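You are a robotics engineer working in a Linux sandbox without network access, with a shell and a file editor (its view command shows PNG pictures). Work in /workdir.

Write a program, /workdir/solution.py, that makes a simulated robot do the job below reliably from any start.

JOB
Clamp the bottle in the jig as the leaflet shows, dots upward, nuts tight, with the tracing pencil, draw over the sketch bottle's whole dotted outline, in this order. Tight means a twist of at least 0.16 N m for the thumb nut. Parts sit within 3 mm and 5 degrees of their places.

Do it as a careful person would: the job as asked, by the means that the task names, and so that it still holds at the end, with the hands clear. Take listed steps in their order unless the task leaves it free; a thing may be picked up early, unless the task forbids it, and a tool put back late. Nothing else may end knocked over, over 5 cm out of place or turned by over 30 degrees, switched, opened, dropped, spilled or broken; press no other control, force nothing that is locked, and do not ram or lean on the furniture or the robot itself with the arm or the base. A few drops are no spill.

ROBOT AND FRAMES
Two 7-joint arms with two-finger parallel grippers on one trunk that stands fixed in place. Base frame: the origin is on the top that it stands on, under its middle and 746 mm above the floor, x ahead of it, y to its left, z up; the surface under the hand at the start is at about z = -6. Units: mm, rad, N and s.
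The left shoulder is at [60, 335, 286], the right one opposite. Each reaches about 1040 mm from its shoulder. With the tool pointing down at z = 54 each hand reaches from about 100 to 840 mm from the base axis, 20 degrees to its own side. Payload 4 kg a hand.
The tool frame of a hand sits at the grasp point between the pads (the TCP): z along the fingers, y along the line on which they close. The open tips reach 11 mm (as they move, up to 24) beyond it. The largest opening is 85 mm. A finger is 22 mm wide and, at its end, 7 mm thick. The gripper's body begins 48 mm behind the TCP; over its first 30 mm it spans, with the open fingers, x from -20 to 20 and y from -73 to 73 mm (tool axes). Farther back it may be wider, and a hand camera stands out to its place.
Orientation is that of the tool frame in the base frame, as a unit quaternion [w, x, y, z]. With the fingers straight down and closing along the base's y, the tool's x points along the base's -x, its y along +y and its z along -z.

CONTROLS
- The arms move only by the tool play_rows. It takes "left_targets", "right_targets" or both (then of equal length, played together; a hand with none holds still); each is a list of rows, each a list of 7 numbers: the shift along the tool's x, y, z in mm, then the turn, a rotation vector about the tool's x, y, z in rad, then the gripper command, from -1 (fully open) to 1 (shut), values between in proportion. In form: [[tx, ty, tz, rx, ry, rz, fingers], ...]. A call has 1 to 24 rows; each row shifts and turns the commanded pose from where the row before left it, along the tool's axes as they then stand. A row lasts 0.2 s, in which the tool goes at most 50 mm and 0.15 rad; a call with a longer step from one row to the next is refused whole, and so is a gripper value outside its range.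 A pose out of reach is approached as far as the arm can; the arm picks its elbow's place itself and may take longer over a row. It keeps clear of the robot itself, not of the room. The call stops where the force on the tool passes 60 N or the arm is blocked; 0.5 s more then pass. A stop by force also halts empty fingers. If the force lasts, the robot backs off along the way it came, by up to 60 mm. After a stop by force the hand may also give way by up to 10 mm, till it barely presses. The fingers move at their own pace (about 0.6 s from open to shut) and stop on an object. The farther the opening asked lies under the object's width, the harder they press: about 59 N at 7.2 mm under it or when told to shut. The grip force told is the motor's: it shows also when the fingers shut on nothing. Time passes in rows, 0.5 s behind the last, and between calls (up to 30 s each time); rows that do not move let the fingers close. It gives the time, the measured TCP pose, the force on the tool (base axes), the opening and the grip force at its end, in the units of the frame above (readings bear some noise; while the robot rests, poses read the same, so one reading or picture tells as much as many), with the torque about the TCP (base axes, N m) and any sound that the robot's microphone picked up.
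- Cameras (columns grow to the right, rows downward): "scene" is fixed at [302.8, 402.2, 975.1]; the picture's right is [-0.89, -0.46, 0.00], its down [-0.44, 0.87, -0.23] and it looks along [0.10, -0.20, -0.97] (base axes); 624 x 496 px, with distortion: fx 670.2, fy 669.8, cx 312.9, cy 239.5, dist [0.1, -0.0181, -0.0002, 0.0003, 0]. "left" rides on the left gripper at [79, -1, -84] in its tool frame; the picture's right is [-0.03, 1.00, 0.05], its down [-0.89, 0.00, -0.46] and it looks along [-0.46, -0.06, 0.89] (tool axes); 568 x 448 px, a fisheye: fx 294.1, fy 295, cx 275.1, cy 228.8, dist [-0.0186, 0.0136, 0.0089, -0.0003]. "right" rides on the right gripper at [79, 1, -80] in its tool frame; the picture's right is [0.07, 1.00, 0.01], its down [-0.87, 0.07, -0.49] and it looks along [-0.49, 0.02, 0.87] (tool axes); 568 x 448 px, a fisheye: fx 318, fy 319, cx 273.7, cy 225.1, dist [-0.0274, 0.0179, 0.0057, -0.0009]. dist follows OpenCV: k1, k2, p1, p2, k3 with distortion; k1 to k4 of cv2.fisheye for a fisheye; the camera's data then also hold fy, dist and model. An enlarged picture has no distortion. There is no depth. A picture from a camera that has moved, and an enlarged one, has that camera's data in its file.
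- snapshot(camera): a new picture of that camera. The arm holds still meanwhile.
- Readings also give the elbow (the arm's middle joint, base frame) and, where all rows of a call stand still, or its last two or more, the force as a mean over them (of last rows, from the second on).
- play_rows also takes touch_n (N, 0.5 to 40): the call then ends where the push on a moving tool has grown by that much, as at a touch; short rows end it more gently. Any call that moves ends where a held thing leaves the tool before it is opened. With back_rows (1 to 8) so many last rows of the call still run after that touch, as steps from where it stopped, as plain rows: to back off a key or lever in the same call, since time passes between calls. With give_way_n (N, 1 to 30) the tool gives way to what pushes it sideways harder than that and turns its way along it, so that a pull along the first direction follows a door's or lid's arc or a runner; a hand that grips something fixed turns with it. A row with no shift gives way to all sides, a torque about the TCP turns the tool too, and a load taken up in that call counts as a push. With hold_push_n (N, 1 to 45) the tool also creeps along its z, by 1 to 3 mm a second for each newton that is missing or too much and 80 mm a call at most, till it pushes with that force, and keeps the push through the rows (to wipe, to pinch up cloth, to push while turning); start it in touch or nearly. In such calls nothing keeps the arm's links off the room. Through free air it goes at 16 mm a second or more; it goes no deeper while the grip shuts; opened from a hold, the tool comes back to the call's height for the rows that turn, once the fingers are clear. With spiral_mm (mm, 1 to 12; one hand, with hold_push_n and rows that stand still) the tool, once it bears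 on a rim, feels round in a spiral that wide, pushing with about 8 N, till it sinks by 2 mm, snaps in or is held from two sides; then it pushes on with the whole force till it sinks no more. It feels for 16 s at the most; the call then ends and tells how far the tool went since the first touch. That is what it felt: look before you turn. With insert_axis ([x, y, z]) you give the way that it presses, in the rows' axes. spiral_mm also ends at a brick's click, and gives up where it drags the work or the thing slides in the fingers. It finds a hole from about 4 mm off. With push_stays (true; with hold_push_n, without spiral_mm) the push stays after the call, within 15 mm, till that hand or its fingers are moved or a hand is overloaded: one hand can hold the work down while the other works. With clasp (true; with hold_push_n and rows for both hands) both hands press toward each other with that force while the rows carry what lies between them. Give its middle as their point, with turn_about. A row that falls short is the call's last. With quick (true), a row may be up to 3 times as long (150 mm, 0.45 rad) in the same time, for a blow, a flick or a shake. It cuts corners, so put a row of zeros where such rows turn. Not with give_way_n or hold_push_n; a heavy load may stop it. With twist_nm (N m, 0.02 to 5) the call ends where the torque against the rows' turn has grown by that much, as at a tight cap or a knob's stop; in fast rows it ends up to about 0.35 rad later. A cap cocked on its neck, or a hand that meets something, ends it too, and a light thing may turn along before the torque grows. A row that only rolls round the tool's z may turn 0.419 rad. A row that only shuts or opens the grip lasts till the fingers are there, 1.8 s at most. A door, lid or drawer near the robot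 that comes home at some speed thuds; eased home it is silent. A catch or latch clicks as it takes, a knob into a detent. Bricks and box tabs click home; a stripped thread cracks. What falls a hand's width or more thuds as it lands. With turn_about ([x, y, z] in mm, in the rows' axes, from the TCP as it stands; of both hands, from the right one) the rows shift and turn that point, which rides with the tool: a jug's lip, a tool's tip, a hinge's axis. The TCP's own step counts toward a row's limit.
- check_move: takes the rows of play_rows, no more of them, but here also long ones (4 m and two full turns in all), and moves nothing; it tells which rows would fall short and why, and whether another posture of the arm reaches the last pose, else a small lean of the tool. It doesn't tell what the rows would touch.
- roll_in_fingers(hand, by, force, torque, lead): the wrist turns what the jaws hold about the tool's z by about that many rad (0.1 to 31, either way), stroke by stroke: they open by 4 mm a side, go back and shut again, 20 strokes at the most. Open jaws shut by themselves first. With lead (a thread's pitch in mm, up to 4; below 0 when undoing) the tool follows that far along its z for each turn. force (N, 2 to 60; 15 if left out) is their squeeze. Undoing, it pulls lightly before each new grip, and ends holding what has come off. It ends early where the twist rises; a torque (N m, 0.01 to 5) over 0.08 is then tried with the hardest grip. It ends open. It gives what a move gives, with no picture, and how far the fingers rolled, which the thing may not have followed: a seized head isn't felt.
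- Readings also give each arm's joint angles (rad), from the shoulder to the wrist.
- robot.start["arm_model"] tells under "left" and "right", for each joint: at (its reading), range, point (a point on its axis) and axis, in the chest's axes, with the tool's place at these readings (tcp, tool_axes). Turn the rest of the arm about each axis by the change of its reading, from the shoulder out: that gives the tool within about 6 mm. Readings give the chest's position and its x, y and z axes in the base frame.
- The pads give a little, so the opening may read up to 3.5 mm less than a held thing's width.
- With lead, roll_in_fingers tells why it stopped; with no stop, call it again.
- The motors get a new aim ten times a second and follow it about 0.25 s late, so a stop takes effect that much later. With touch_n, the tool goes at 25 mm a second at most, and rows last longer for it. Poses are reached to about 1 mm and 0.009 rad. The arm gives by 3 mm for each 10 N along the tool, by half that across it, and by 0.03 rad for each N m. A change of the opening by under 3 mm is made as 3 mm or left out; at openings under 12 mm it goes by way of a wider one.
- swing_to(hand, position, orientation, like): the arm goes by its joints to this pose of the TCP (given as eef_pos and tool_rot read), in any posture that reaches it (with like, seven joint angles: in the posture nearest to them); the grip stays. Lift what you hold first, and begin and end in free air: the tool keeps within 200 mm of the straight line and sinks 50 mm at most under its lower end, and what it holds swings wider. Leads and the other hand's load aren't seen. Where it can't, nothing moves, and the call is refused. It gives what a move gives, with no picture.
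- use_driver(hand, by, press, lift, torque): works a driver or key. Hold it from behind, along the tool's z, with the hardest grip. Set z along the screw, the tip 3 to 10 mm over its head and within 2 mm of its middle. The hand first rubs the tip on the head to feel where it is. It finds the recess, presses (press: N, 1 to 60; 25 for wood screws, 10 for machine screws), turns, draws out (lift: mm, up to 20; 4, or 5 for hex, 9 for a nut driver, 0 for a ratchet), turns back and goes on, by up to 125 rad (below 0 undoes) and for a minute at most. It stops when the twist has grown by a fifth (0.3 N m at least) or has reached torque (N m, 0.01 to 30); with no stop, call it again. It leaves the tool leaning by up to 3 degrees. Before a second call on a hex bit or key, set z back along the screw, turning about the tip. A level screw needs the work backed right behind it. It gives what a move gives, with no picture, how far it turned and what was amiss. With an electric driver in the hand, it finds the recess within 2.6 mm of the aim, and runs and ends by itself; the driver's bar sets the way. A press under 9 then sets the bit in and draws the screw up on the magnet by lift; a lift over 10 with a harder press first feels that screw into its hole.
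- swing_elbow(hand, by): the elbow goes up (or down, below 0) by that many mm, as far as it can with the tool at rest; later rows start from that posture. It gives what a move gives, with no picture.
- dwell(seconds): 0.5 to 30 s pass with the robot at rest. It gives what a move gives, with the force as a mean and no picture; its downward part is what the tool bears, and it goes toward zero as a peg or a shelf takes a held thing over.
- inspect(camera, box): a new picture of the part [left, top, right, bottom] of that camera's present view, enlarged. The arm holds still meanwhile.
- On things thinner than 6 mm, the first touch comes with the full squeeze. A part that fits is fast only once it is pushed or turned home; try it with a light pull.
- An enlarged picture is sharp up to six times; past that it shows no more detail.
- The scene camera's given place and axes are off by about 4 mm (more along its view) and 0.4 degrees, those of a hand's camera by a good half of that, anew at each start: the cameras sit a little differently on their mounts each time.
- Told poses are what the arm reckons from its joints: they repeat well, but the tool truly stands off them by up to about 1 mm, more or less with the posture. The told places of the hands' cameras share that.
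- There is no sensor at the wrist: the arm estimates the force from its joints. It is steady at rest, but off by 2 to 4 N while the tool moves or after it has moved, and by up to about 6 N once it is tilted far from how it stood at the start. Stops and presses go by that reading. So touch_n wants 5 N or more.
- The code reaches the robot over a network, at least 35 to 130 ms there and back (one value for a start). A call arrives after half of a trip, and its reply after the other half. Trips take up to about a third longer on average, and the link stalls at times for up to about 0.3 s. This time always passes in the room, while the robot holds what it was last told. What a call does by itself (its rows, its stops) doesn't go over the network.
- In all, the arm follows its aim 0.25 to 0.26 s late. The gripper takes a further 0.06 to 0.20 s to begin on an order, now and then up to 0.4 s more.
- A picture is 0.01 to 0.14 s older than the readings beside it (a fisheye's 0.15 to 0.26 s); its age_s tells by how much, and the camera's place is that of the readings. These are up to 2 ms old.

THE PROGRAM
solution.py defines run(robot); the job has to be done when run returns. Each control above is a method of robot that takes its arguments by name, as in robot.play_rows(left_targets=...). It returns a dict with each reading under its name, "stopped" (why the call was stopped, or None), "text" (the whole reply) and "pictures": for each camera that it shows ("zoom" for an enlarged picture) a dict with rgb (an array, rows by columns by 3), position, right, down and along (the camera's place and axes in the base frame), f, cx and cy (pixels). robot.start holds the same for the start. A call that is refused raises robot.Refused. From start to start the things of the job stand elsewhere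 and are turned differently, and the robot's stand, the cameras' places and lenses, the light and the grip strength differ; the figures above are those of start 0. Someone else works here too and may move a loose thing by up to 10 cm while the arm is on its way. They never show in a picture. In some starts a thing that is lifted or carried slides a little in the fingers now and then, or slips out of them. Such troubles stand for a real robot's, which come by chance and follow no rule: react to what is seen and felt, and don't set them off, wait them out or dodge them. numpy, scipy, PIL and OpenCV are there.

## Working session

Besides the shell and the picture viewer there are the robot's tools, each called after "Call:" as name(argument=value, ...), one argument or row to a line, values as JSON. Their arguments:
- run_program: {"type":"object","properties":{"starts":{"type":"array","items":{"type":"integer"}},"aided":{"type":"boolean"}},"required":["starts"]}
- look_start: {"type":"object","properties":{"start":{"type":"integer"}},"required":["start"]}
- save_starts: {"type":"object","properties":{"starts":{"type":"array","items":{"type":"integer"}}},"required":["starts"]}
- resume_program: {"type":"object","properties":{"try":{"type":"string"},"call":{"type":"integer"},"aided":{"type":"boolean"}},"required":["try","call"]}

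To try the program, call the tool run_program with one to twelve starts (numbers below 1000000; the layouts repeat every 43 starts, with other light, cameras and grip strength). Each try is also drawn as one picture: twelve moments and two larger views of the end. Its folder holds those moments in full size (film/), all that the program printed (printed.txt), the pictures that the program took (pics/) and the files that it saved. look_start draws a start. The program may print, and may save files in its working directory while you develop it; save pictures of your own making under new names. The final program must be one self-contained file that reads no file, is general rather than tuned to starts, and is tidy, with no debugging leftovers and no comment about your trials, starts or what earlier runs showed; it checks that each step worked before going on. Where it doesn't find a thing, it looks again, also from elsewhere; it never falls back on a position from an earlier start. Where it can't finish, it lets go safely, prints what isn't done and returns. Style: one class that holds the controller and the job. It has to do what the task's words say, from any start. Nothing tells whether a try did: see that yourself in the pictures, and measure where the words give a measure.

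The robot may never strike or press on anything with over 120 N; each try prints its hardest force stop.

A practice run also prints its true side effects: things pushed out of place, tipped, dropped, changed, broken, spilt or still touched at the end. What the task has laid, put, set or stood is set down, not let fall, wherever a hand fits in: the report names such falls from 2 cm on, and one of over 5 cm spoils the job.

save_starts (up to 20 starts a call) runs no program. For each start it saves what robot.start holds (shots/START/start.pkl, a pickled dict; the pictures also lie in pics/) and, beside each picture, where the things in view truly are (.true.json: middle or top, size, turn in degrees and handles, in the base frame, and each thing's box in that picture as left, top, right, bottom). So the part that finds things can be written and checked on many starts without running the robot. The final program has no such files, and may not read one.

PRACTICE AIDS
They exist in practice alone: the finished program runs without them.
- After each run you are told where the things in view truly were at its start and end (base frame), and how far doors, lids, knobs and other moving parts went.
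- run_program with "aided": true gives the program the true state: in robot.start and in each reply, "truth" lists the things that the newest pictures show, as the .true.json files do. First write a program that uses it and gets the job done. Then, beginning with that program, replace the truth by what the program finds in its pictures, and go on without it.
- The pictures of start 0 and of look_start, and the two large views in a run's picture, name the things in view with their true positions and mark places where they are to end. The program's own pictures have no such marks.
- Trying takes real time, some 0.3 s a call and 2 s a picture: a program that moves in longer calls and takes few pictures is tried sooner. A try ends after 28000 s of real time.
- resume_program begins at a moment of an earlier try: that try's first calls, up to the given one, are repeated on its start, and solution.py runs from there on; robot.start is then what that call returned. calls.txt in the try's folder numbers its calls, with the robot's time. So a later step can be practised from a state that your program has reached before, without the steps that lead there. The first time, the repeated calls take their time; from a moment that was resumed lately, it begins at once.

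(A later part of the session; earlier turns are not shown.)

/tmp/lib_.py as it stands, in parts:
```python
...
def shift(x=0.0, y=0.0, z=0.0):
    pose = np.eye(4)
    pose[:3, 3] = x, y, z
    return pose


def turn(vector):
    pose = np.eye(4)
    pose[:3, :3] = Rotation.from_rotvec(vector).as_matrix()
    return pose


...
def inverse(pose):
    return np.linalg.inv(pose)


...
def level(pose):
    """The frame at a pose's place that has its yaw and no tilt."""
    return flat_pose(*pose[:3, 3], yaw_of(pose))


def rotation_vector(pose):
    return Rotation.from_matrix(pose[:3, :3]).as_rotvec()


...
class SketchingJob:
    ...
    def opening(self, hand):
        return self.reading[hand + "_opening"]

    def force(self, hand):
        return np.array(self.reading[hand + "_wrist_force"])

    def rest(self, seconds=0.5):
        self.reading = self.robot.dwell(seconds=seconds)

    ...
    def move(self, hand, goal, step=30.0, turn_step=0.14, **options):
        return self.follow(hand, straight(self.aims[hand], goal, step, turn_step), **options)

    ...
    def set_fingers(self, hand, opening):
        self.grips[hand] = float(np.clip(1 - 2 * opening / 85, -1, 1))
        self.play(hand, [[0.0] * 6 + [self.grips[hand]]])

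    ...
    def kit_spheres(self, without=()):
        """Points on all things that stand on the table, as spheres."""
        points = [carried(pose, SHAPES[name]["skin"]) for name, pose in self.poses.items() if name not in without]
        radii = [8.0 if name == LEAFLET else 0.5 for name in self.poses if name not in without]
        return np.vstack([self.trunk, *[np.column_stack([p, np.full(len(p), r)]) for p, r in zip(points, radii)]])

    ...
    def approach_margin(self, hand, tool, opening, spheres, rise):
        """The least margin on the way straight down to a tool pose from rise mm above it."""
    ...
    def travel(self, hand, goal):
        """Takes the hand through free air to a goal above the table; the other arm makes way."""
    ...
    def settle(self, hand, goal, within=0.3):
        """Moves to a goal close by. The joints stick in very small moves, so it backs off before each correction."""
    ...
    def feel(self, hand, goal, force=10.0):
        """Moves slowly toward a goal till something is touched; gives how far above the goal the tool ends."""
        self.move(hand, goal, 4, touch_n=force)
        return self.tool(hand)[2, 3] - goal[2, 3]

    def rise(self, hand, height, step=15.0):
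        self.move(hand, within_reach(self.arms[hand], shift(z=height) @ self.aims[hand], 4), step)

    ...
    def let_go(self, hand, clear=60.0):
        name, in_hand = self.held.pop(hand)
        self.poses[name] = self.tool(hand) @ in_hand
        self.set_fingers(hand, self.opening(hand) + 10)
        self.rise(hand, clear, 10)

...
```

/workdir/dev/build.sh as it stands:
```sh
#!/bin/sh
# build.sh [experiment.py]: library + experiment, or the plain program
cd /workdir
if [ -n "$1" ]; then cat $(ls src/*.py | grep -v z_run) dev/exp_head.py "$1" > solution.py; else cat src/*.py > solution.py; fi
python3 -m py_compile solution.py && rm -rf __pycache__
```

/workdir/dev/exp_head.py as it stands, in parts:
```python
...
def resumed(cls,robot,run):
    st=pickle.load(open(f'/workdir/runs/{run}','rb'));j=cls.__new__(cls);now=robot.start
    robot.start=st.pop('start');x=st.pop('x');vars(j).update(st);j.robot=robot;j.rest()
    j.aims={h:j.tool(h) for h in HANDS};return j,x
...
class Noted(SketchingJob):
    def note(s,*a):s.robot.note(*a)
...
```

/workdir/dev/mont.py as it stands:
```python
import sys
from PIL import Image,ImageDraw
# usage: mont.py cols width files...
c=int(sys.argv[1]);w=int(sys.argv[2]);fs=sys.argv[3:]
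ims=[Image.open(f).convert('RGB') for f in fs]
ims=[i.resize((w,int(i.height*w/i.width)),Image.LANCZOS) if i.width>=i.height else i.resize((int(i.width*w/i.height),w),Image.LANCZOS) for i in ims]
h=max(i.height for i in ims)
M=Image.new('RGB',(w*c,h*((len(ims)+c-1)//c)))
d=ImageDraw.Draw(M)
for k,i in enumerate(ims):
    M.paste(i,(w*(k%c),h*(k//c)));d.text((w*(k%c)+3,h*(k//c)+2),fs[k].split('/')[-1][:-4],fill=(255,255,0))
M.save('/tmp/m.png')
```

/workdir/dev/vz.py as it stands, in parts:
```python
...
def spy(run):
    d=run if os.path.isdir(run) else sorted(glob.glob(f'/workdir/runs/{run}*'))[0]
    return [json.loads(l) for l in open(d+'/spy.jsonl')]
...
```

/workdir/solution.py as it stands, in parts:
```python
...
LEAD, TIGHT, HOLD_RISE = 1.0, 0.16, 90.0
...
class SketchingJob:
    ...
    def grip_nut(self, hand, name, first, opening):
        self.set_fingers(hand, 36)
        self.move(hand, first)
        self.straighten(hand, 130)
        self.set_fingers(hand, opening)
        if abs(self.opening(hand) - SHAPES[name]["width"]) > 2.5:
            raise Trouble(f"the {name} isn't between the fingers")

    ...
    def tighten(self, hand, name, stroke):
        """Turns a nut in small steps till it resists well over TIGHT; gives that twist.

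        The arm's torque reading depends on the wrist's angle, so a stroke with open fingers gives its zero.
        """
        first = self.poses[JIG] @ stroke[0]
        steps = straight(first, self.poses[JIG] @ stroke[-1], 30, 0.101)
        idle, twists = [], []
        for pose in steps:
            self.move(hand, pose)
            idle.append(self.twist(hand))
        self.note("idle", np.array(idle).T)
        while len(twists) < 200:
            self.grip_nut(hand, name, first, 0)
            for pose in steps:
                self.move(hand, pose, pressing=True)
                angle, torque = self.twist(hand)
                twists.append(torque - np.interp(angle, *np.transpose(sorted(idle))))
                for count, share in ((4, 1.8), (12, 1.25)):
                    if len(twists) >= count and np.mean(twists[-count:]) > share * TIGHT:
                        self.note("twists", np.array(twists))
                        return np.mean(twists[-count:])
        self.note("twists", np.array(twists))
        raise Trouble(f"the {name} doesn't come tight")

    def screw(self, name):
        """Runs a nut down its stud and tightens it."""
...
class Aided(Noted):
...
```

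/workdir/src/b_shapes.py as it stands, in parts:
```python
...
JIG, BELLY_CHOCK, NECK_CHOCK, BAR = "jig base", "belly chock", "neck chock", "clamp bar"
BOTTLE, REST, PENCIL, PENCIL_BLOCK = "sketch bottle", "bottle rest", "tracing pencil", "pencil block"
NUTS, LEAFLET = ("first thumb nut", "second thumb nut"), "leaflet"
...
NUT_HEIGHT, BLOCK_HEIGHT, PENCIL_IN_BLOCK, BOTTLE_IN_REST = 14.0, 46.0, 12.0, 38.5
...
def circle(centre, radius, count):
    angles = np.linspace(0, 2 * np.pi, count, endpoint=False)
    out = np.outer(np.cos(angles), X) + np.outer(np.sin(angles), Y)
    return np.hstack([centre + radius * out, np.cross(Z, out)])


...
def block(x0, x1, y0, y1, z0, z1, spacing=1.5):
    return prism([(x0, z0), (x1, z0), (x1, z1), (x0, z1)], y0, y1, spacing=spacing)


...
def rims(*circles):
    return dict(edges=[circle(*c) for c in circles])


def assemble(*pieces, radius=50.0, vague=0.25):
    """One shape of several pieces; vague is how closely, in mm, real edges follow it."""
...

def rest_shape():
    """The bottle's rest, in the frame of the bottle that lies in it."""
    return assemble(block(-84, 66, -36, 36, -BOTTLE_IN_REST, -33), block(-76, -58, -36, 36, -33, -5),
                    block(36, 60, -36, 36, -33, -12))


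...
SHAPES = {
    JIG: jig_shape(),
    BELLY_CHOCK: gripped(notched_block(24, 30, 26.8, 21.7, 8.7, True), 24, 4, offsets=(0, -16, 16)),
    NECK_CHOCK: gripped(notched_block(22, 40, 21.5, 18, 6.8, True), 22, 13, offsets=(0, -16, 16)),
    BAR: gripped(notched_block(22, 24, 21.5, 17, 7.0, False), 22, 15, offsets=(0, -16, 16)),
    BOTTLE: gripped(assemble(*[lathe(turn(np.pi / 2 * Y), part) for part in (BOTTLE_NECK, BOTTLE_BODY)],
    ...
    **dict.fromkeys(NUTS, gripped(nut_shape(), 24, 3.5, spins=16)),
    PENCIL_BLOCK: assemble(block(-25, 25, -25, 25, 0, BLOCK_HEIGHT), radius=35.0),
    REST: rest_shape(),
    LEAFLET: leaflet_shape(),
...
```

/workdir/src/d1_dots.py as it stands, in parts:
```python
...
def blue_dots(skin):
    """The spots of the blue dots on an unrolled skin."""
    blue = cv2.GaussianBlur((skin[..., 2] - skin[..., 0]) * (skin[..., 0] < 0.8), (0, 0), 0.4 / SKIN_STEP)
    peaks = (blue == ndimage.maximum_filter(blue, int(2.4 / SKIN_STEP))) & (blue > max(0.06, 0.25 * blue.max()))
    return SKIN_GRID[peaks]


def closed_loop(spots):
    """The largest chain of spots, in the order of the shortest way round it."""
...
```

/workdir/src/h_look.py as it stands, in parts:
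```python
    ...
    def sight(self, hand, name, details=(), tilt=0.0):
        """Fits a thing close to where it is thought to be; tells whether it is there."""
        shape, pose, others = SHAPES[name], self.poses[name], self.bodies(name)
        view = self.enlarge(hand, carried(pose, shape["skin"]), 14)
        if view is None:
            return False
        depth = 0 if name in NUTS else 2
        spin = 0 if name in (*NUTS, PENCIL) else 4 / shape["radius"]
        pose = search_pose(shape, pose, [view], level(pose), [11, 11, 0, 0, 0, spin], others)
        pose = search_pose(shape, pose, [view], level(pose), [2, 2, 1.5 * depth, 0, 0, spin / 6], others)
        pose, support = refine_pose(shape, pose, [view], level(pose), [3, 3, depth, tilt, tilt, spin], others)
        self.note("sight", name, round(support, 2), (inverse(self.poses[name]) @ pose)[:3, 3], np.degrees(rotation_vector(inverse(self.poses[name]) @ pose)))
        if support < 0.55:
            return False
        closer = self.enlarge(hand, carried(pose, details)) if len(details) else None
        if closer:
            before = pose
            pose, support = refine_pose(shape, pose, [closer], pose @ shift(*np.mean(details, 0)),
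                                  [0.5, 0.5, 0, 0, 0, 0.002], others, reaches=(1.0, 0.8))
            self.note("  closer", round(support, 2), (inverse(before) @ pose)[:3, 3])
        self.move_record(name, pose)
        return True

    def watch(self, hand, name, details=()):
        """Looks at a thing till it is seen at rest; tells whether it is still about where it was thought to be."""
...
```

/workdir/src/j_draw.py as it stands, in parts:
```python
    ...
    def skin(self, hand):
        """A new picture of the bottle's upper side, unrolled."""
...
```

View /tmp/m.png

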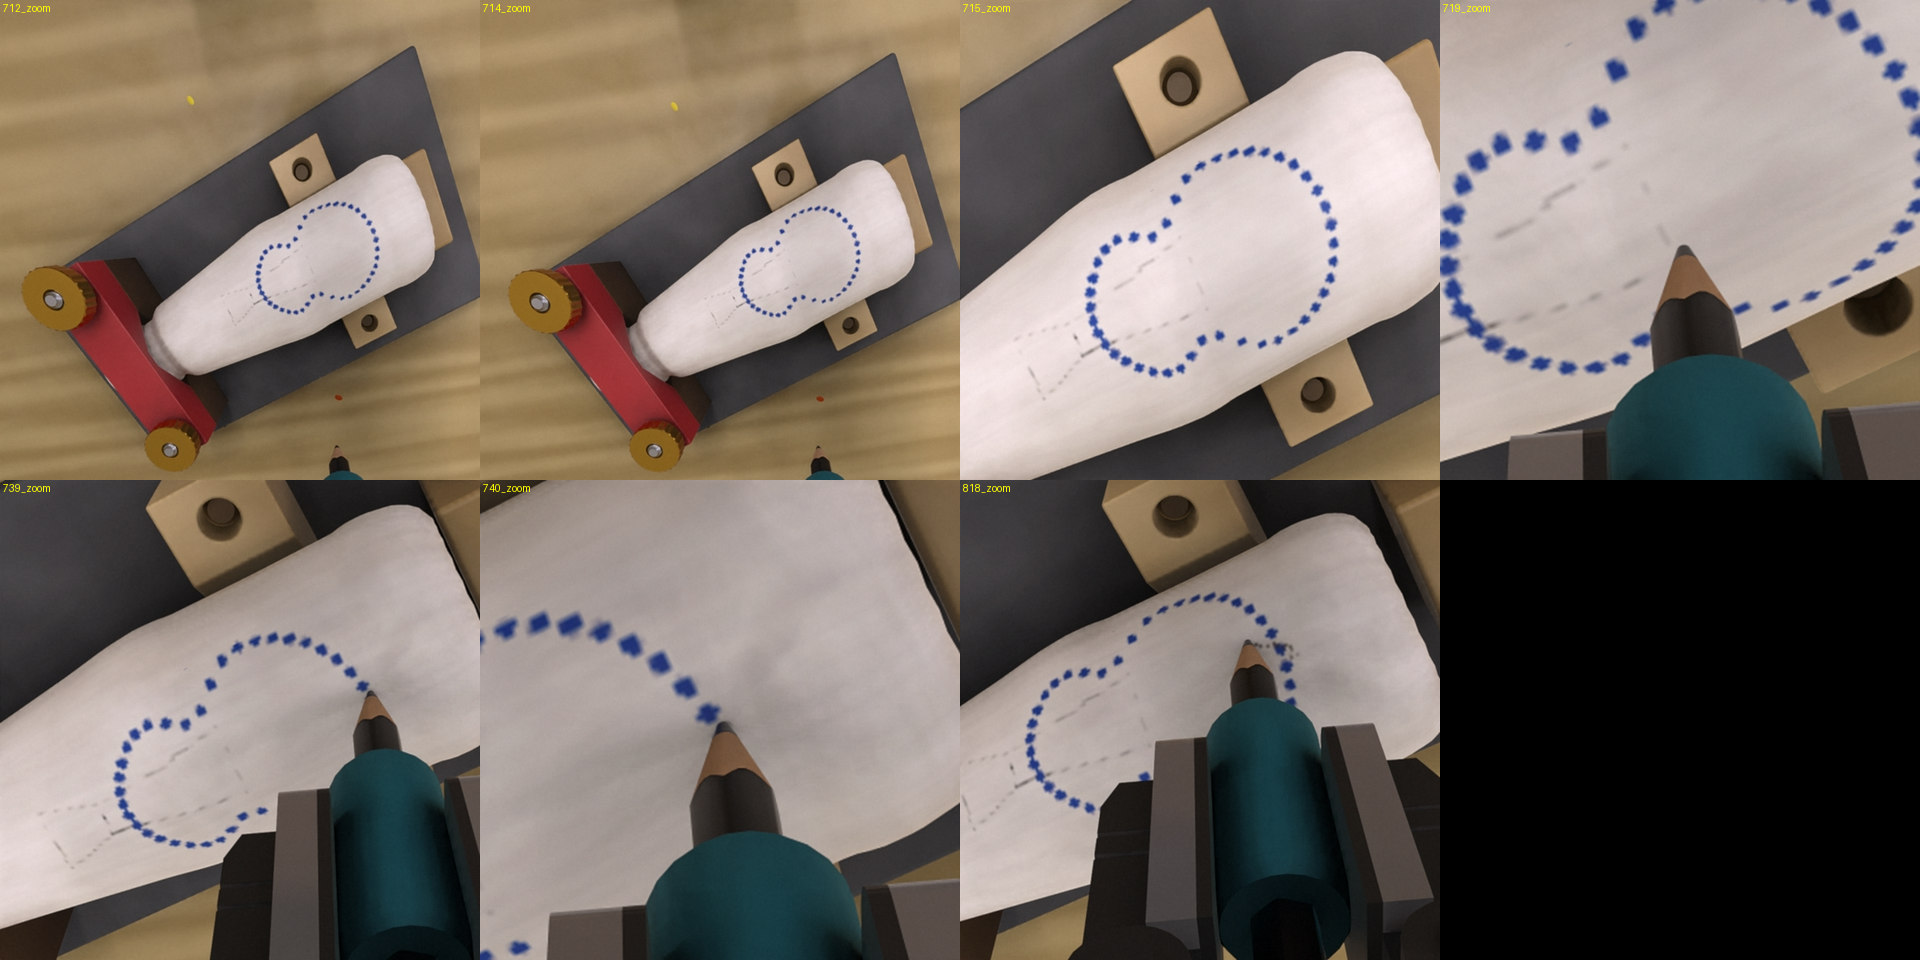

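```bash
cd /workdir/dev && python3 - <<'E'
from vz import *
for run in('027_start21','027_start3','027_start8'):
  last=None
  for e in spy(run):
    T=e.get('r',{}).get('truth')
    if not T:continue
    J=[t for t in T if t['name']=='jig base']
    if not J:continue
    z=J[0]['foot_top_z'][0]
    s=[(t['name'][-3:],[round(v-z,1) for v in t['foot_top_z']],t['tilt']) for t in T if t['name'] in('clamp bar','thumb nut','sketch bottle','neck chock')]
    if s!=last and len(s)==5 and e['n']>250:print(run,e['n'],s)
    if len(s)==5:last=s
  print(json.dumps([t for t in T if t['name'] in('thumb nut','sketch bottle')])[:900])
E
cat ../runs/030_start21/printed.txt | head; cat ../start0/pics/000_scene.json | head -c 1500
```

```text
027_start21 263 [('ock', [20.0, 60.0], 0), ('tle', [26.0, 93.0], 90), ('bar', [60.0, 84.0], 0), ('nut', [90.0, 104.0], 0), ('nut', [44.0, 58.0], 0)]
027_start21 264 [('ock', [20.0, 60.0], 0), ('tle', [26.0, 93.0], 90), ('bar', [60.0, 84.0], 0), ('nut', [90.0, 104.0], 0), ('nut', [171.0, 185.0], 0)]
027_start21 265 [('ock', [20.0, 60.0], 0), ('tle', [26.0, 93.0], 90), ('bar', [60.0, 84.0], 0), ('nut', [90.0, 104.0], 0), ('nut', [172.0, 187.0], 0)]
027_start21 272 [('ock', [20.0, 60.0], 0), ('tle', [26.0, 93.0], 90), ('bar', [60.0, 84.0], 0), ('nut', [90.0, 104.0], 0), ('nut', [163.0, 177.0], 1)]
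027_start21 273 [('ock', [20.0, 60.0], 0), ('tle', [26.0, 93.0], 90), ('bar', [60.0, 84.0], 0), ('nut', [90.0, 104.0], 0), ('nut', [111.0, 125.0], 1)]
027_start21 274 [('ock', [20.0, 60.0], 0), ('tle', [26.0, 93.0], 90), ('bar', [60.0, 84.0], 0), ('nut', [90.0, 104.0], 0), ('nut', [110.0, 125.0], 1)]
027_start21 275 [('ock', [20.0, 60.0], 0), ('tle', [26.0, 93.0], 90), ('bar', [60.0, 84.0], 0), ('nut', [90.0, 104.0], 0), ('nut', [103.0, 118.0], 1)]
027_start21 276 [('ock', [20.0, 60.0], 0), ('tle', [26.0, 93.0], 90), ('bar', [60.0, 84.0], 0), ('nut', [90.0, 104.0], 0), ('nut', [103.0, 117.0], 1)]
027_start21 277 [('ock', [20.0, 60.0], 0), ('tle', [26.0, 93.0], 90), ('bar', [60.0, 84.0], 0), ('nut', [90.0, 104.0], 0), ('nut', [105.0, 119.0], 1)]
027_start21 278 [('ock', [20.0, 60.0], 0), ('tle', [26.0, 93.0], 90), ('bar', [60.0, 84.0], 0), ('nut', [90.0, 104.0], 0), ('nut', [103.0, 117.0], 1)]
027_start21 280 [('ock', [20.0, 60.0], 0), ('tle', [26.0, 93.0], 90), ('bar', [60.0, 84.0], 0), ('nut', [90.0, 104.0], 0), ('nut', [90.0, 104.0], 0)]
027_start21 310 [('ock', [20.0, 60.0], 0), ('tle', [26.0, 93.0], 90), ('bar', [60.0, 84.0], 0), ('nut', [89.0, 103.0], 0), ('nut', [90.0, 104.0], 0)]
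027_start21 322 [('ock', [20.0, 60.0], 0), ('tle', [26.0, 93.0], 90), ('bar', [60.0, 84.0], 0), ('nut', [88.0, 102.0], 0), ('nut', [90.0, 104.0], 0)]
027_start21 330 [('ock', [20.0, 60.0], 0), ('tle', [26.0, 93.0], 90), ('bar', [60.0, 84.0], 0), ('nut', [87.0, 101.0], 0), ('nut', [90.0, 104.0], 0)]
027_start21 331 [('ock', [20.0, 60.0], 0), ('tle', [25.0, 93.0], 90), ('bar', [60.0, 84.0], 0), ('nut', [87.0, 101.0], 0), ('nut', [90.0, 104.0], 0)]
027_start21 334 [('ock', [20.0, 60.0], 0), ('tle', [25.0, 94.0], 90), ('bar', [60.0, 84.0], 0), ('nut', [87.0, 101.0], 0), ('nut', [90.0, 104.0], 0)]
027_start21 342 [('ock', [20.0, 60.0], 0), ('tle', [25.0, 94.0], 90), ('bar', [60.0, 84.0], 0), ('nut', [86.0, 100.0], 0), ('nut', [90.0, 104.0], 0)]
027_start21 350 [('ock', [20.0, 60.0], 0), ('tle', [25.0, 94.0], 90), ('bar', [60.0, 84.0], 0), ('nut', [85.0, 99.0], 0), ('nut', [90.0, 104.0], 0)]
027_start21 362 [('ock', [20.0, 60.0], 0), ('tle', [25.0, 94.0], 90), ('bar', [60.0, 84.0], 0), ('nut', [84.0, 98.0], 0), ('nut', [90.0, 104.0], 0)]
027_start21 474 [('ock', [20.0, 60.0], 0), ('tle', [25.0, 94.0], 90), ('bar', [60.0, 84.0], 0), ('nut', [84.0, 98.0], 0), ('nut', [89.0, 103.0], 0)]
027_start21 486 [('ock', [20.0, 60.0], 0), ('tle', [25.0, 94.0], 90), ('bar', [60.0, 84.0], 0), ('nut', [84.0, 98.0], 0), ('nut', [88.0, 102.0], 0)]
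027_start21 494 [('ock', [20.0, 60.0], 0), ('tle', [25.0, 94.0], 90), ('bar', [60.0, 84.0], 0), ('nut', [84.0, 98.0], 0), ('nut', [87.0, 101.0], 0)]
027_start21 506 [('ock', [20.0, 60.0], 0), ('tle', [25.0, 94.0], 90), ('bar', [60.0, 84.0], 0), ('nut', [84.0, 98.0], 0), ('nut', [86.0, 100.0], 0)]
027_start21 518 [('ock', [20.0, 60.0], 0), ('tle', [25.0, 94.0], 90), ('bar', [60.0, 84.0], 0), ('nut', [84.0, 98.0], 0), ('nut', [85.0, 99.0], 0)]
027_start21 526 [('ock', [20.0, 60.0], 0), ('tle', [25.0, 94.0], 90), ('bar', [60.0, 84.0], 0), ('nut', [84.0, 98.0], 0), ('nut', [84.0, 98.0], 0)]
Traceback (most recent call last):
  File "solution.py", line 1493, in run
    if k%8==7:j.register(h,d);H=0
              ~~~~~~~~~~^^^^^
  File "solution.py", line 1428, in register
    raise Trouble("the dots aren't where they were")
{"position": [302.8, 402.2, 975.1], "right": [-0.8902, -0.4557, 0.0], "down": [-0.4439, 0.8671, -0.2262], "along": [0.1031, -0.2013, -0.9741], "f": 670.2, "cx": 312.9, "cy": 239.5, "fy": 669.8, "dist": [0.1, -0.0181, -0.0002, 0.0003, 0], "model": "radial", "age_s": 0.094}Traceback (most recent call last):
  File "<stdin>", line 13, in <module>
TypeError: 'NoneType' object is not iterable
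```

View /workdir/runs/030_start21/film.png

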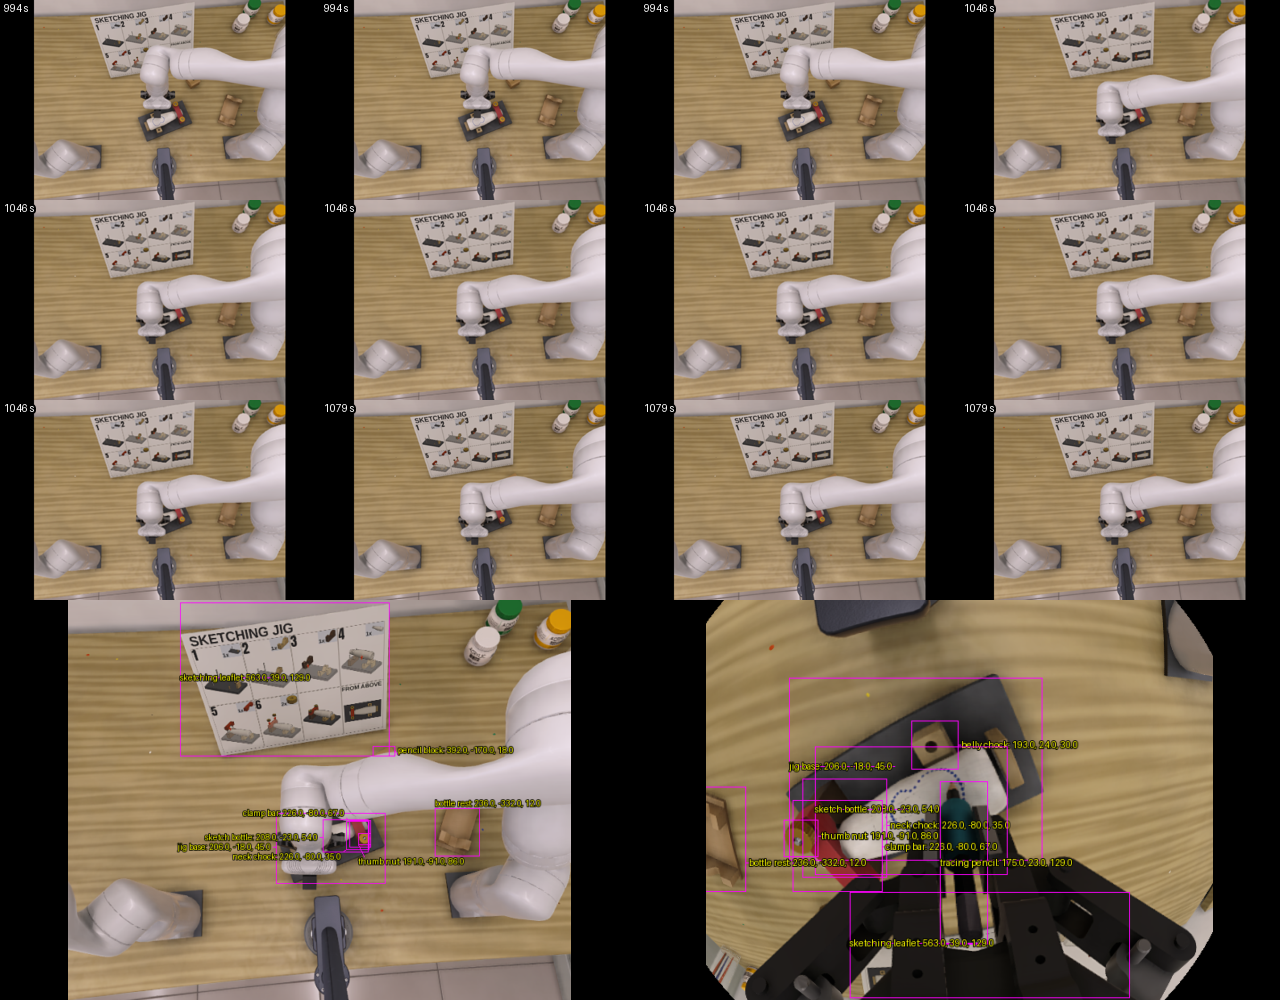

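```bash
cd /workdir/dev && python3 show.py 027_start21 625 650 -p | cut -c1-150 | tail -28; ls ../runs/009*/pics | tail -50 | tr '\n' ' '; python3 mont.py 4 480 ../runs/009*/pics/0{53,60,67,71,72,73}*.png $(ls ../runs/027_start21/pics/*zoom.png | awk -F/ '{n=$NF+0; if(n>690&&n<712)print}' | head -2)
```

```text
626 play_r r  t958.6 [328.1,-107.5,177.0] F[2.7,0.4,-1.1] o36.0/0
627 play_r r  t961.6 [392.5,-170.5,174.1] F[1.1,1.1,-0.7] o36.0/0
628 swing_ r by=14.582739965990186 t963.0 [392.2,-170.1,174.2] F[1.7,-0.2,0.5] o36.0/0
629 play_r r  t964.0 [391.2,-170.1,161.8] F[2.4,0.8,-0.8] o36.0/0
630 swing_ r by=10.0 t965.6 [391.6,-169.8,162.1] F[2.4,0.0,-0.8] o36.0/0
631 dwell r seconds=0.7 t966.9 [391.4,-169.8,161.9] F[2.4,0.2,-0.6] o36.0/0
632 pics/689_zoom.png right
632 # sight tracing pencil 0.74 [-0.89 -0.14  1.36] [-0.  0. -0.]
633 dwell r seconds=0.7 t968.3 [391.4,-169.8,161.9] F[2.5,0.2,-0.8] o36.0/0
634 pics/691_zoom.png right
634 # sight tracing pencil 0.71 [ 0.16  0.4  -0.71] [ 0.  0. -0.]
635 play_r r touch_n=10.0 t971.0 [392.4,-170.5,122.8] F[2.3,0.1,-1.0] o36.0/0
636 play_r r touch_n=10.0 t974.0 [392.8,-170.3,78.6] F[2.6,1.7,-1.8] o36.0/0
637 play_r r  t974.8 [392.6,-170.3,78.4] F[2.3,1.7,-1.6] o36.0/0
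638 dwell r seconds=0.5 t975.8 [392.6,-170.3,78.5] F[2.2,1.6,-1.8] o36.0/0
639 play_r r  t977.0 [392.6,-170.3,78.5] F[2.1,1.7,-1.6] o16.7/71
640 dwell r seconds=0.5 t978.1 [392.6,-170.3,78.5] F[2.4,2.0,-1.7] o16.7/71
641 play_r r  t979.8 [392.1,-170.2,123.8] F[1.2,-0.9,-2.2] o16.7/70
642 play_r r  t983.0 [372.3,-124.1,221.6] F[2.3,-0.6,-0.4] o16.7/70
643 play_r r  t985.9 [336.1,-64.7,221.9] F[2.2,-0.4,-0.4] o16.7/71
644 play_r r  t988.9 [287.6,-13.6,222.2] F[4.3,-0.1,-1.4] o16.7/70
645 swing_ r by=14.46842698303874 t990.4 [287.6,-13.8,222.2] F[2.1,0.7,-0.7] o16.7/71
646 play_r r  t992.3 [259.5,8.5,188.4] F[1.9,0.2,0.5] o16.7/71
647 swing_ r by=11.887903380984767 t993.6 [259.5,8.7,188.0] F[2.8,0.0,-1.4] o16.7/70
648 dwell r seconds=0.5 t994.7 [259.6,8.7,188.0] F[2.9,0.0,-1.3] o16.7/71
648 # saved pencil.pkl
649 play_r r  t995.5 [259.6,8.7,188.0] F[2.7,0.0,-1.3] o16.7/70
650 play_r r  t996.3 [260.6,9.8,188.0] F[2.8,0.1,-1.1] o16.7/71
000_left.json 000_left.png 000_right.json 000_right.png 000_scene.json 000_scene.png 009_left.json 009_left.png 012_zoom.json 012_zoom.png 019_zoom.json 019_zoom.png 027_zoom.json 027_zoom.png 031_zoom.json 031_zoom.png 034_zoom.json 034_zoom.png 049_left.json 049_left.png 053_zoom.json 053_zoom.png 060_zoom.json 060_zoom.png 067_zoom.json 067_zoom.png 071_zoom.json 071_zoom.png 072_zoom.json 072_zoom.png 073_zoom.json 073_zoom.png 088_zoom.json 088_zoom.png 094_right.json 094_right.png 099_zoom.json 099_zoom.png 
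```

View /tmp/m.png

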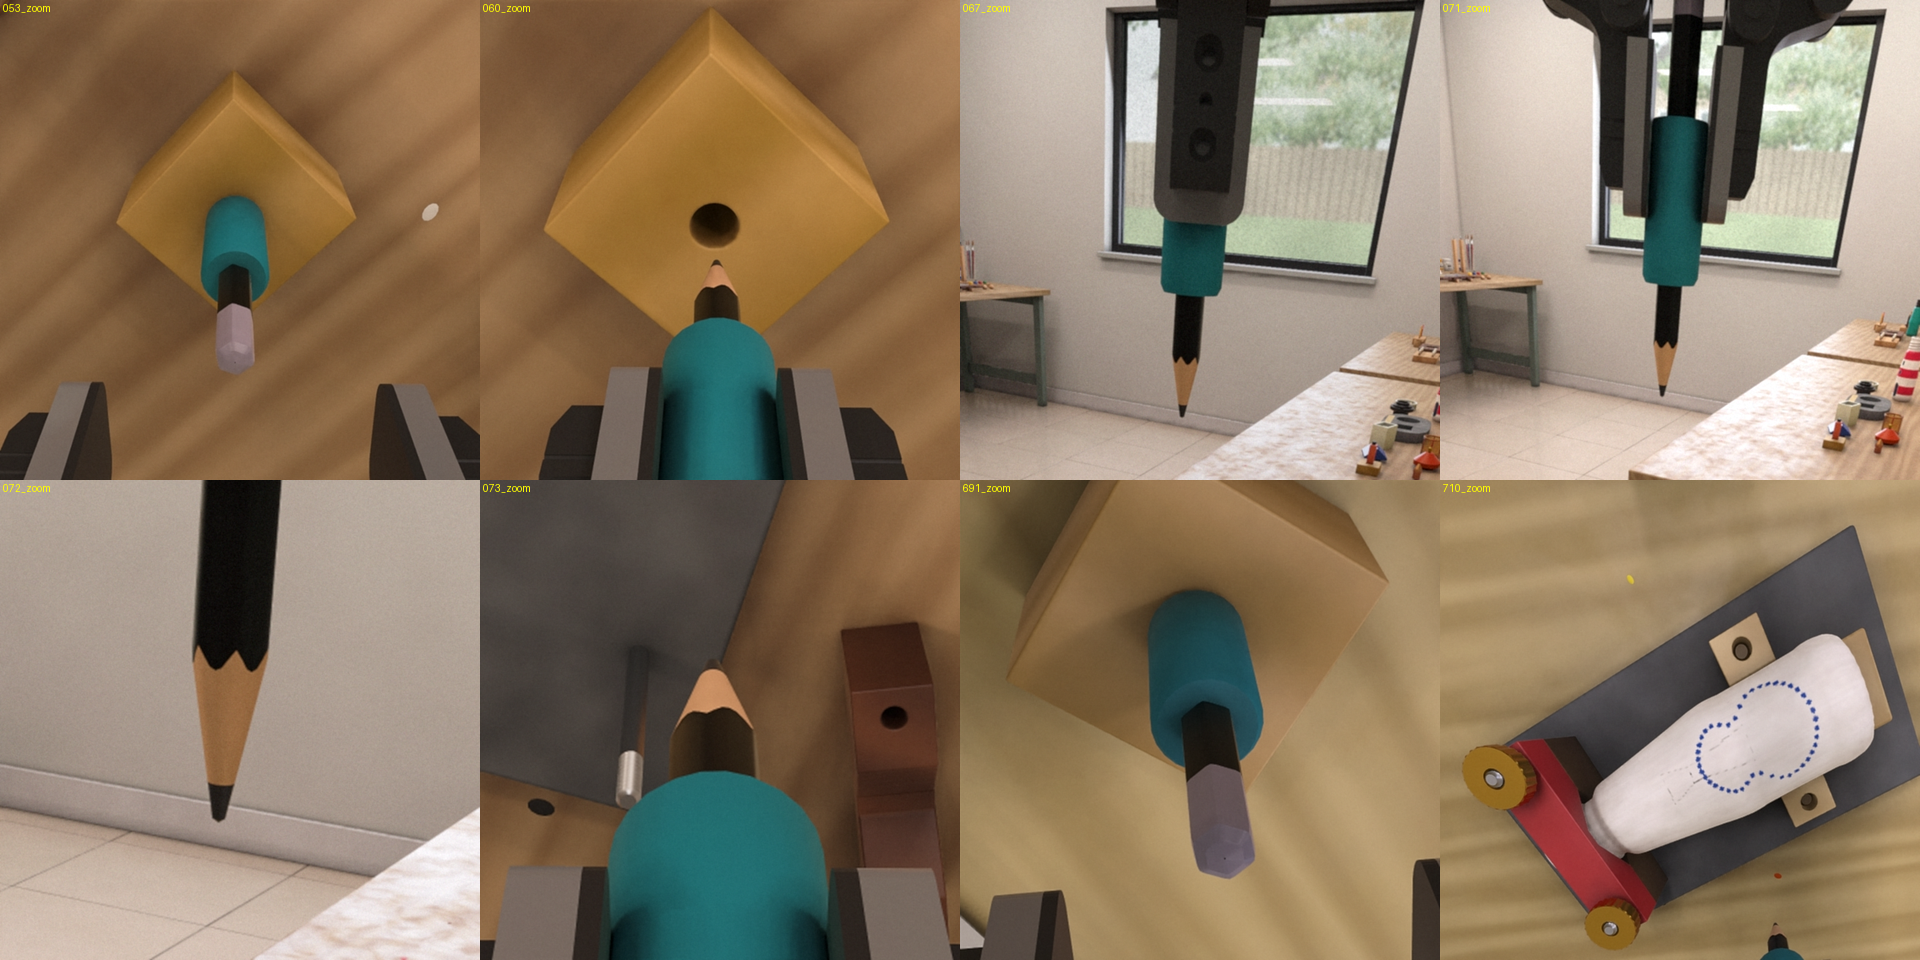

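```bash
cd /workdir && python3 - <<'E'
import re
p='src/b_shapes.py';s=open(p).read()
s=s.replace("""    PENCIL_BLOCK: assemble(block(-25, 25, -25, 25, 0, BLOCK_HEIGHT), radius=35.0),
""","""    PENCIL_BLOCK: pencil_block_shape(),
""")
s=s.replace('''def rest_shape():''','''def pencil_block_shape():
    """The hole in the block, and the room that the block takes however it is turned."""
    room = [circle(z * Z, radius, 40)[:, :3] for z, radius in ((0, 35), (BLOCK_HEIGHT, 35), (BLOCK_HEIGHT, 20))]
    return assemble(rims((BLOCK_HEIGHT * Z, 4.9, 60)), dict(skin=room), radius=35.0)


def rest_shape():''')
open(p,'w').write(s)
p='src/h_look.py';s=open(p).read()
s=s.replace("""        depth = 0 if name in NUTS else 2
        spin = 0 if name in (*NUTS, PENCIL) else 4 / shape["radius"]
""","""        depth, spin = (0, 0) if name in (*NUTS, PENCIL, PENCIL_BLOCK) else (2, 4 / shape["radius"])
""")
open(p,'w').write(s)
E
cat > dev/x_lock.py <<'E'
def measure(j,h,grip):
    j.travel(h,shift(z=100)@j.poses[JIG]@shift(z=60.5)@grip);j.rest(1);j.sight(h,JIG);j.sight(h,BOTTLE)
    d=closed_loop(blue_dots(j.skin(h)));j.poses[BOTTLE]=j.poses[BOTTLE]@turn(-d[:,1].mean()/26*X)
    R=inverse(j.poses[JIG])@j.poses[BOTTLE];j.note('LOOK',len(d),R[:3,3],'roll',np.degrees(rotation_vector(R)),[t['foot_top_z'] for t in j.robot.truth if t['name']==BOTTLE])
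def run(robot):
    robot=Spy(robot);j,(h,seat)=resumed(Aided,robot,'027_start21/pencil.pkl');N=robot.note
    P=j.poses[PENCIL_BLOCK]
    at=lambda z:shift(*(j.poses[PENCIL_BLOCK][:3,3]+z*Z-(j.aims[h]@j.held[h][1])[:3,3]))@j.aims[h]
    j.travel(h,at(75));j.watch(h,PENCIL_BLOCK);j.settle(h,at(50));N('left',j.feel(h,at(12),6));j.let_go(h,85)
    B=j.poses[JIG]@shift(z=60.5);kit=j.kit_spheres(without=[JIG,*j.fitted])
    grip=max([g for c,g in SHAPES[BOTTLE]['grips'][:2]],key=lambda g:j.approach_margin(h,B@g,70,kit,100))
    j.set_fingers(h,70);measure(j,h,grip)
    for x,a in((0,0),(1.2,3),(0,0),(1,8),(1,14),(1,20),(1,0),(1,-10),(1,-17),(-2,0)):
        g=j.poses[JIG]@shift((inverse(j.poses[JIG])@j.poses[BOTTLE])[0,3],0,60.5)@turn(rotation_vector(inverse(j.poses[JIG])@j.poses[BOTTLE])[0]*X)
        goal=j.poses[JIG]@shift(x,0,60.5)@turn(np.radians(a)*X)
        first=level(g)@grip;j.move(h,shift(z=45)@first);j.feel(h,first);j.settle(h,first);j.set_fingers(h,49);j.rest();T0=np.array(j.reading[h+'_torque']);F0=j.force(h)
        j.move(h,goal@inverse(g)@first,2,0.03,pressing=True,touch_n=15);j.rest(1);N('turned',x,a,j.opening(h),(j.force(h)-F0)@B[:3,:3],(j.reading[h+'_torque']-T0)@B[:3,:3])
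        j.set_fingers(h,70);j.rest(2);j.move(h,shift(z=20)@first);j.rise(h,75);measure(j,h,grip)
E
dev/build.sh dev/x_lock.py
```

```text
(no output)
```

Call:
resume_program(
  try="027_start21",
  call=648,
  aided=true,
)

```text
start 21: the program ran to its end; ended at 1268 s after 240 calls; force stops 0; side effects: none; picture: runs/031_start21/film.png
truly, at the start (base frame, mm): jig base middle [206.0, -18.0, 45.0], turned 108.0 degrees; belly chock middle [193.0, 328.0, 10.0], turned -90.0 degrees; neck chock middle [281.0, 175.0, 15.0], turned -89.0 degrees; sketch bottle middle [227.0, -328.0, 34.0], turned -115.0 degrees; clamp bar middle [331.0, -53.0, 7.0], turned -8.0 degrees; thumb nut middle [392.0, 115.0, 2.0], turned -33.0 degrees; thumb nut middle [390.0, -86.0, 2.0], turned -116.0 degrees; tracing pencil middle [392.0, -170.0, 63.0], turned 174.0 degrees; sketching leaflet middle [563.0, 39.0, 129.0], turned -84.0 degrees; pencil block middle [392.0, -170.0, 18.0], turned -64.0 degrees; acrylic tub middle [687.0, -446.0, 32.0], turned -129.0 degrees; bottle rest middle [236.0, -332.0, 12.0], turned 155.0 degrees
truly, at the end (base frame, mm): jig base middle [206.0, -18.0, 45.0], turned 108.0 degrees; belly chock middle [192.0, 24.0, 30.0], turned 108.0 degrees; neck chock middle [226.0, -80.0, 35.0], turned 108.0 degrees; sketch bottle middle [207.0, -21.0, 55.0], turned -162.0 degrees; clamp bar middle [226.0, -80.0, 67.0], turned 108.0 degrees; thumb nut middle [191.0, -91.0, 86.0], turned 150.0 degrees; thumb nut middle [262.0, -68.0, 86.0], turned 134.0 degrees; tracing pencil middle [393.0, -170.0, 63.0], turned 176.0 degrees; pencil block middle [393.0, -170.0, 18.0], turned -64.0 degrees; bottle rest middle [236.0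, -332.0, 12.0], turned 155.0 degrees; sketching leaflet middle [563.0, 39.0, 129.0], turned -84.0 degrees
```

```bash
cd /workdir/dev && python3 show.py 031_start21 -n | cut -d'#' -f2 | sed 's/  */ /g' | grep -v "skin\|sight jig\|sight sketch" | cut -c1-230
```

```text
 sight pencil block 1.0 [-0.54 -0.65 0. ] [ 0. -0. -0.]
 sight pencil block 1.0 [ 0.01 -0.09 0. ] [ 0. -0. 0.]
 left 1.6008834762219806
 LOOK 44 [ 1.32 -0.19 61.05] roll [-5.04 -0.21 -0.14] [[20.0, 89.0]]
 turned 0 0 52.4 [-0.72 -0.6 -0.2 ] [ 0.38 0.09 -0.01]
 LOOK 44 [-0.19 0.17 60.87] roll [ 1.05 -0.21 0.23] [[22.0, 87.0]]
 turned 1.2 3 52.7 [-0.9 -2.44 -0.3 ] [0.16 0.03 0.04]
 LOOK 44 [ 1.89 0.23 61.53] roll [ 3.82 -0.2 0.24] [[23.0, 87.0]]
 turned 0 0 52.7 [ 0.65 -2.53 0.1 ] [ 0.14 0.12 -0.13]
 LOOK 44 [-0.66 0.22 60.85] roll [ 1.15 -0.21 0.23] [[22.0, 87.0]]
 turned 1 8 52.7 [-1.2 -0.13 0.5 ] [-0.05 -0.08 -0.26]
 LOOK 44 [ 2.07 0.18 61.34] roll [ 8.01 -0.2 0.23] [[24.0, 85.0]]
 turned 1 14 52.4 [ 0.44 0.7 -1.8 ] [-0.17 -0.1 0.06]
 LOOK 44 [ 1.3 0.19 61.36] roll [15.15 -0.17 0.32] [[27.0, 82.0]]
 turned 1 20 52.7 [-0.76 0.25 0.2 ] [-0.04 -0.21 0.12]
 LOOK 45 [ 1.11 0.04 61.57] roll [21.51 -0.17 0.23] [[26.0, 83.0]]
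 turned 1 0 52.4 [ 0.14 -3.41 -1. ] [0.25 0.05 0.01]
 LOOK 44 [ 1.14 0.13 61.71] roll [-0.6 -0.21 0.1 ] [[21.0, 88.0]]
 turned 1 -10 52.4 [-1.33 -0.51 -0.5 ] [ 0.03 -0.01 -0.23]
 LOOK 44 [-0.06 0.18 60.86] roll [-10.37 -0.23 0.22] [[19.0, 90.0]]
 turned 1 -17 52.4 [-2.95 0.96 1. ] [-0.19 -0.19 0.02]
 LOOK 44 [ 2.43 0.05 61.53] roll [-16.39 -0.21 -0.05] [[18.0, 91.0]]
 turned -2 0 52.4 [1.07 1.02 0.6 ] [-0.18 0.08 -0.12]
 LOOK 44 [-2.24 0.17 60.92] roll [ 0.4 -0.21 0.22] [[21.0, 88.0]]
```

```bash
cd /workdir && python3 - <<'E'
s=open('dev/x_lock.py').read()
s=s.replace("for x,a in((0,0),(1.2,3),(0,0),(1,8),(1,14),(1,20),(1,0),(1,-10),(1,-17),(-2,0)):","for x,a in((0.8,0),(0.8,6)):")
s+='''        if a==0:
            global TIGHT;TIGHT=0.3
            for n in NUTS:
                try:j.screw(n)
                except Trouble as e:N('TROUBLE',e);j.set_fingers(j.busy,40);j.rise(j.busy,70)
                j.set_fingers(h,70);measure(j,h,grip)
_t=Aided.tighten
def tighten(j,h,n,stroke):
    for _ in range(2):
        j.grip_nut(h,n,j.poses[JIG]@stroke[-1],0);j.move(h,j.poses[JIG]@stroke[0],pressing=True)
    j.set_fingers(h,36);return _t(j,h,n,stroke)
Aided.tighten=tighten
Aided.run_down=lambda *a:None
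'''
open('dev/x_lock2.py','w').write(s)
E
dev/build.sh dev/x_lock2.py; sed -i 's/while len(twists) < 200/while len(twists) < 60/' solution.py
```

```text
(no output)
```

Call:
resume_program(
  try="027_start21",
  call=648,
  aided=true,
)

```text
start 21: the program ran to its end; ended at 1333 s after 304 calls; force stops 0; side effects: none; picture: runs/032_start21/film.png
truly, at the start (base frame, mm): jig base middle [206.0, -18.0, 45.0], turned 108.0 degrees; belly chock middle [193.0, 328.0, 10.0], turned -90.0 degrees; neck chock middle [281.0, 175.0, 15.0], turned -89.0 degrees; sketch bottle middle [227.0, -328.0, 34.0], turned -115.0 degrees; clamp bar middle [331.0, -53.0, 7.0], turned -8.0 degrees; thumb nut middle [392.0, 115.0, 2.0], turned -33.0 degrees; thumb nut middle [390.0, -86.0, 2.0], turned -116.0 degrees; tracing pencil middle [392.0, -170.0, 63.0], turned 174.0 degrees; sketching leaflet middle [563.0, 39.0, 129.0], turned -84.0 degrees; pencil block middle [392.0, -170.0, 18.0], turned -64.0 degrees; acrylic tub middle [687.0, -446.0, 32.0], turned -129.0 degrees; bottle rest middle [236.0, -332.0, 12.0], turned 155.0 degrees
truly, at the end (base frame, mm): jig base middle [206.0, -18.0, 45.0], turned 108.0 degrees; belly chock middle [192.0, 23.0, 30.0], turned 108.0 degrees; neck chock middle [226.0, -80.0, 35.0], turned 108.0 degrees; sketch bottle middle [206.0, -18.0, 55.0], turned -162.0 degrees; clamp bar middle [226.0, -80.0, 67.0], turned 108.0 degrees; thumb nut middle [191.0, -92.0, 86.0], turned 136.0 degrees; thumb nut middle [261.0, -69.0, 86.0], turned 122.0 degrees; tracing pencil middle [392.0, -170.0, 63.0], turned -153.0 degrees; pencil block middle [392.0, -170.0, 18.0], turned -64.0 degrees; bottle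 rest middle [236.0, -332.0, 12.0], turned 155.0 degrees; sketching leaflet middle [563.0, 39.0, 129.0], turned -84.0 degrees
```

```bash
cd /workdir/dev && python3 show.py 032_start21 -n | cut -d'#' -f2 | sed 's/  */ /g' | grep -v "skin\|sight jig\|sight sketch" | cut -c1-330
```

```text
 sight pencil block 1.0 [-0.89 -0.82 0. ] [ 0. -0. -0.]
 sight pencil block 1.0 [ 0.01 -0.01 0. ] [ 0. -0. 0.]
 left 0.2008834762219891
 LOOK 44 [ 1.31 -0.24 61.06] roll [-5.15 -0.2 -0.16] [[20.0, 89.0]]
 turned 0.8 0 52.4 [ 0.25 1.08 -0.8 ] [-0.2 -0.24 -0.04]
 LOOK 44 [ 0.09 0.2 61.01] roll [ 1.07 -0.21 0.23] [[22.0, 88.0]]
 screw right 9.75 9 5 [ 96.75 -50.18 46.59]
 nut 0.9018343106632871 [-64.99 36.97 86.04]
 hold [-1.2 2.1 16.5] [-0.24 0.31 -0.87]
 idle [[ 0.59 0.5 0.42 0.34 0.25 0.16 0.08 -0.01 -0.09 -0.18 -0.26 -0.35]
 [ 0.17 0.24 0.09 0.1 0.23 0.13 0.18 0.1 0.14 0.15 0.02 0.01]]
 twists [-0.13 0.05 0.03 -0.13 -0.13 0.03 -0.02 0.19 0.12 0.1 0.14 0.18 0.08 -0.08 -0. 0.03 -0.12 0.02 -0.01 0.08 0.14 -0.09 0.32 0.55 0.12 0.32 0.19 0.6 0.34 0.59 0.63]
 nut 0.9591751172081818 [-65.01 36.99 85.66]
 tight 0.5410531135531136 1.3586226740095242
 LOOK 44 [ 0.08 0.16 60.92] roll [ 0.09 -0.21 0.2 ] [[21.0, 88.0]]
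 screw right 9.553981328793839 9 5 [ 92.61 -53.99 45.98]
 nut 0.9386344173425782 [-65. -37.02 85.15]
 hold [-1.6 2.9 16.1] [ 0.15 0.37 -1.19]
 idle [[ 0.7 0.61 0.53 0.45 0.37 0.28 0.2 0.11 0.04 -0.02 -0.11 -0.18]
 [ 0.2 0.12 0.35 0.11 0.25 0.11 0.3 0.16 0.05 0.03 0.08 0.16]]
 twists [-0.17 -0.18 -0.21 -0.09 -0.11 -0.11 -0.13 -0.05 0.16 0.08 0.07 -0.01 -0.02 -0.1 -0.05 0.06 -0.16 0.09 0.2 0.2 0.4 0.56 0.56 0.39 0.35 0.7 0.35 0.56 -0.01 0.04 0.33 0.7 ]
 nut 0.9051234340339963 [-65.02 -37.01 85.28]
 tight 0.40942796248492086 0.9766123092468177
 LOOK 44 [-0.21 0.2 60.64] roll [-2.2 -0.21 0.18] [[20.0, 88.0]]
 turned 0.8 6 52.4 [ 0.31 1.9 -0. ] [-0.19 0.17 0.1 ]
 LOOK 44 [ 1.27 0.18 61.53] roll [ 5.64 -0.2 0.23] [[23.0, 86.0]]
```

```bash
cd /workdir/dev
tail -5 ../runs/029_start21/calls.txt | cut -c1-300; python3 - <<'E'
from vz import *
L=[e for e in spy('029_start21') if 'r' in e]
e=L[-3];print(e['kw'],{k:v for k,v in e['r'].items() if not k.startswith(('left','right','chest','truth'))})
E
```

```text
795 1109.3 s play_rows
796 1110.1 s play_rows
797 1110.9 s play_rows
798 1111.7 s play_rows
799 1112.4 s play_rows
{'right_targets': [[-1.410500903464424, 0.7534946089020238, 0.2499995003607296, 5.2044679582231815e-20, -9.922388592060467e-21, -5.1520342108960685e-18, 1.0]]} {'stopped': None, 'time': 1110.9}
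```

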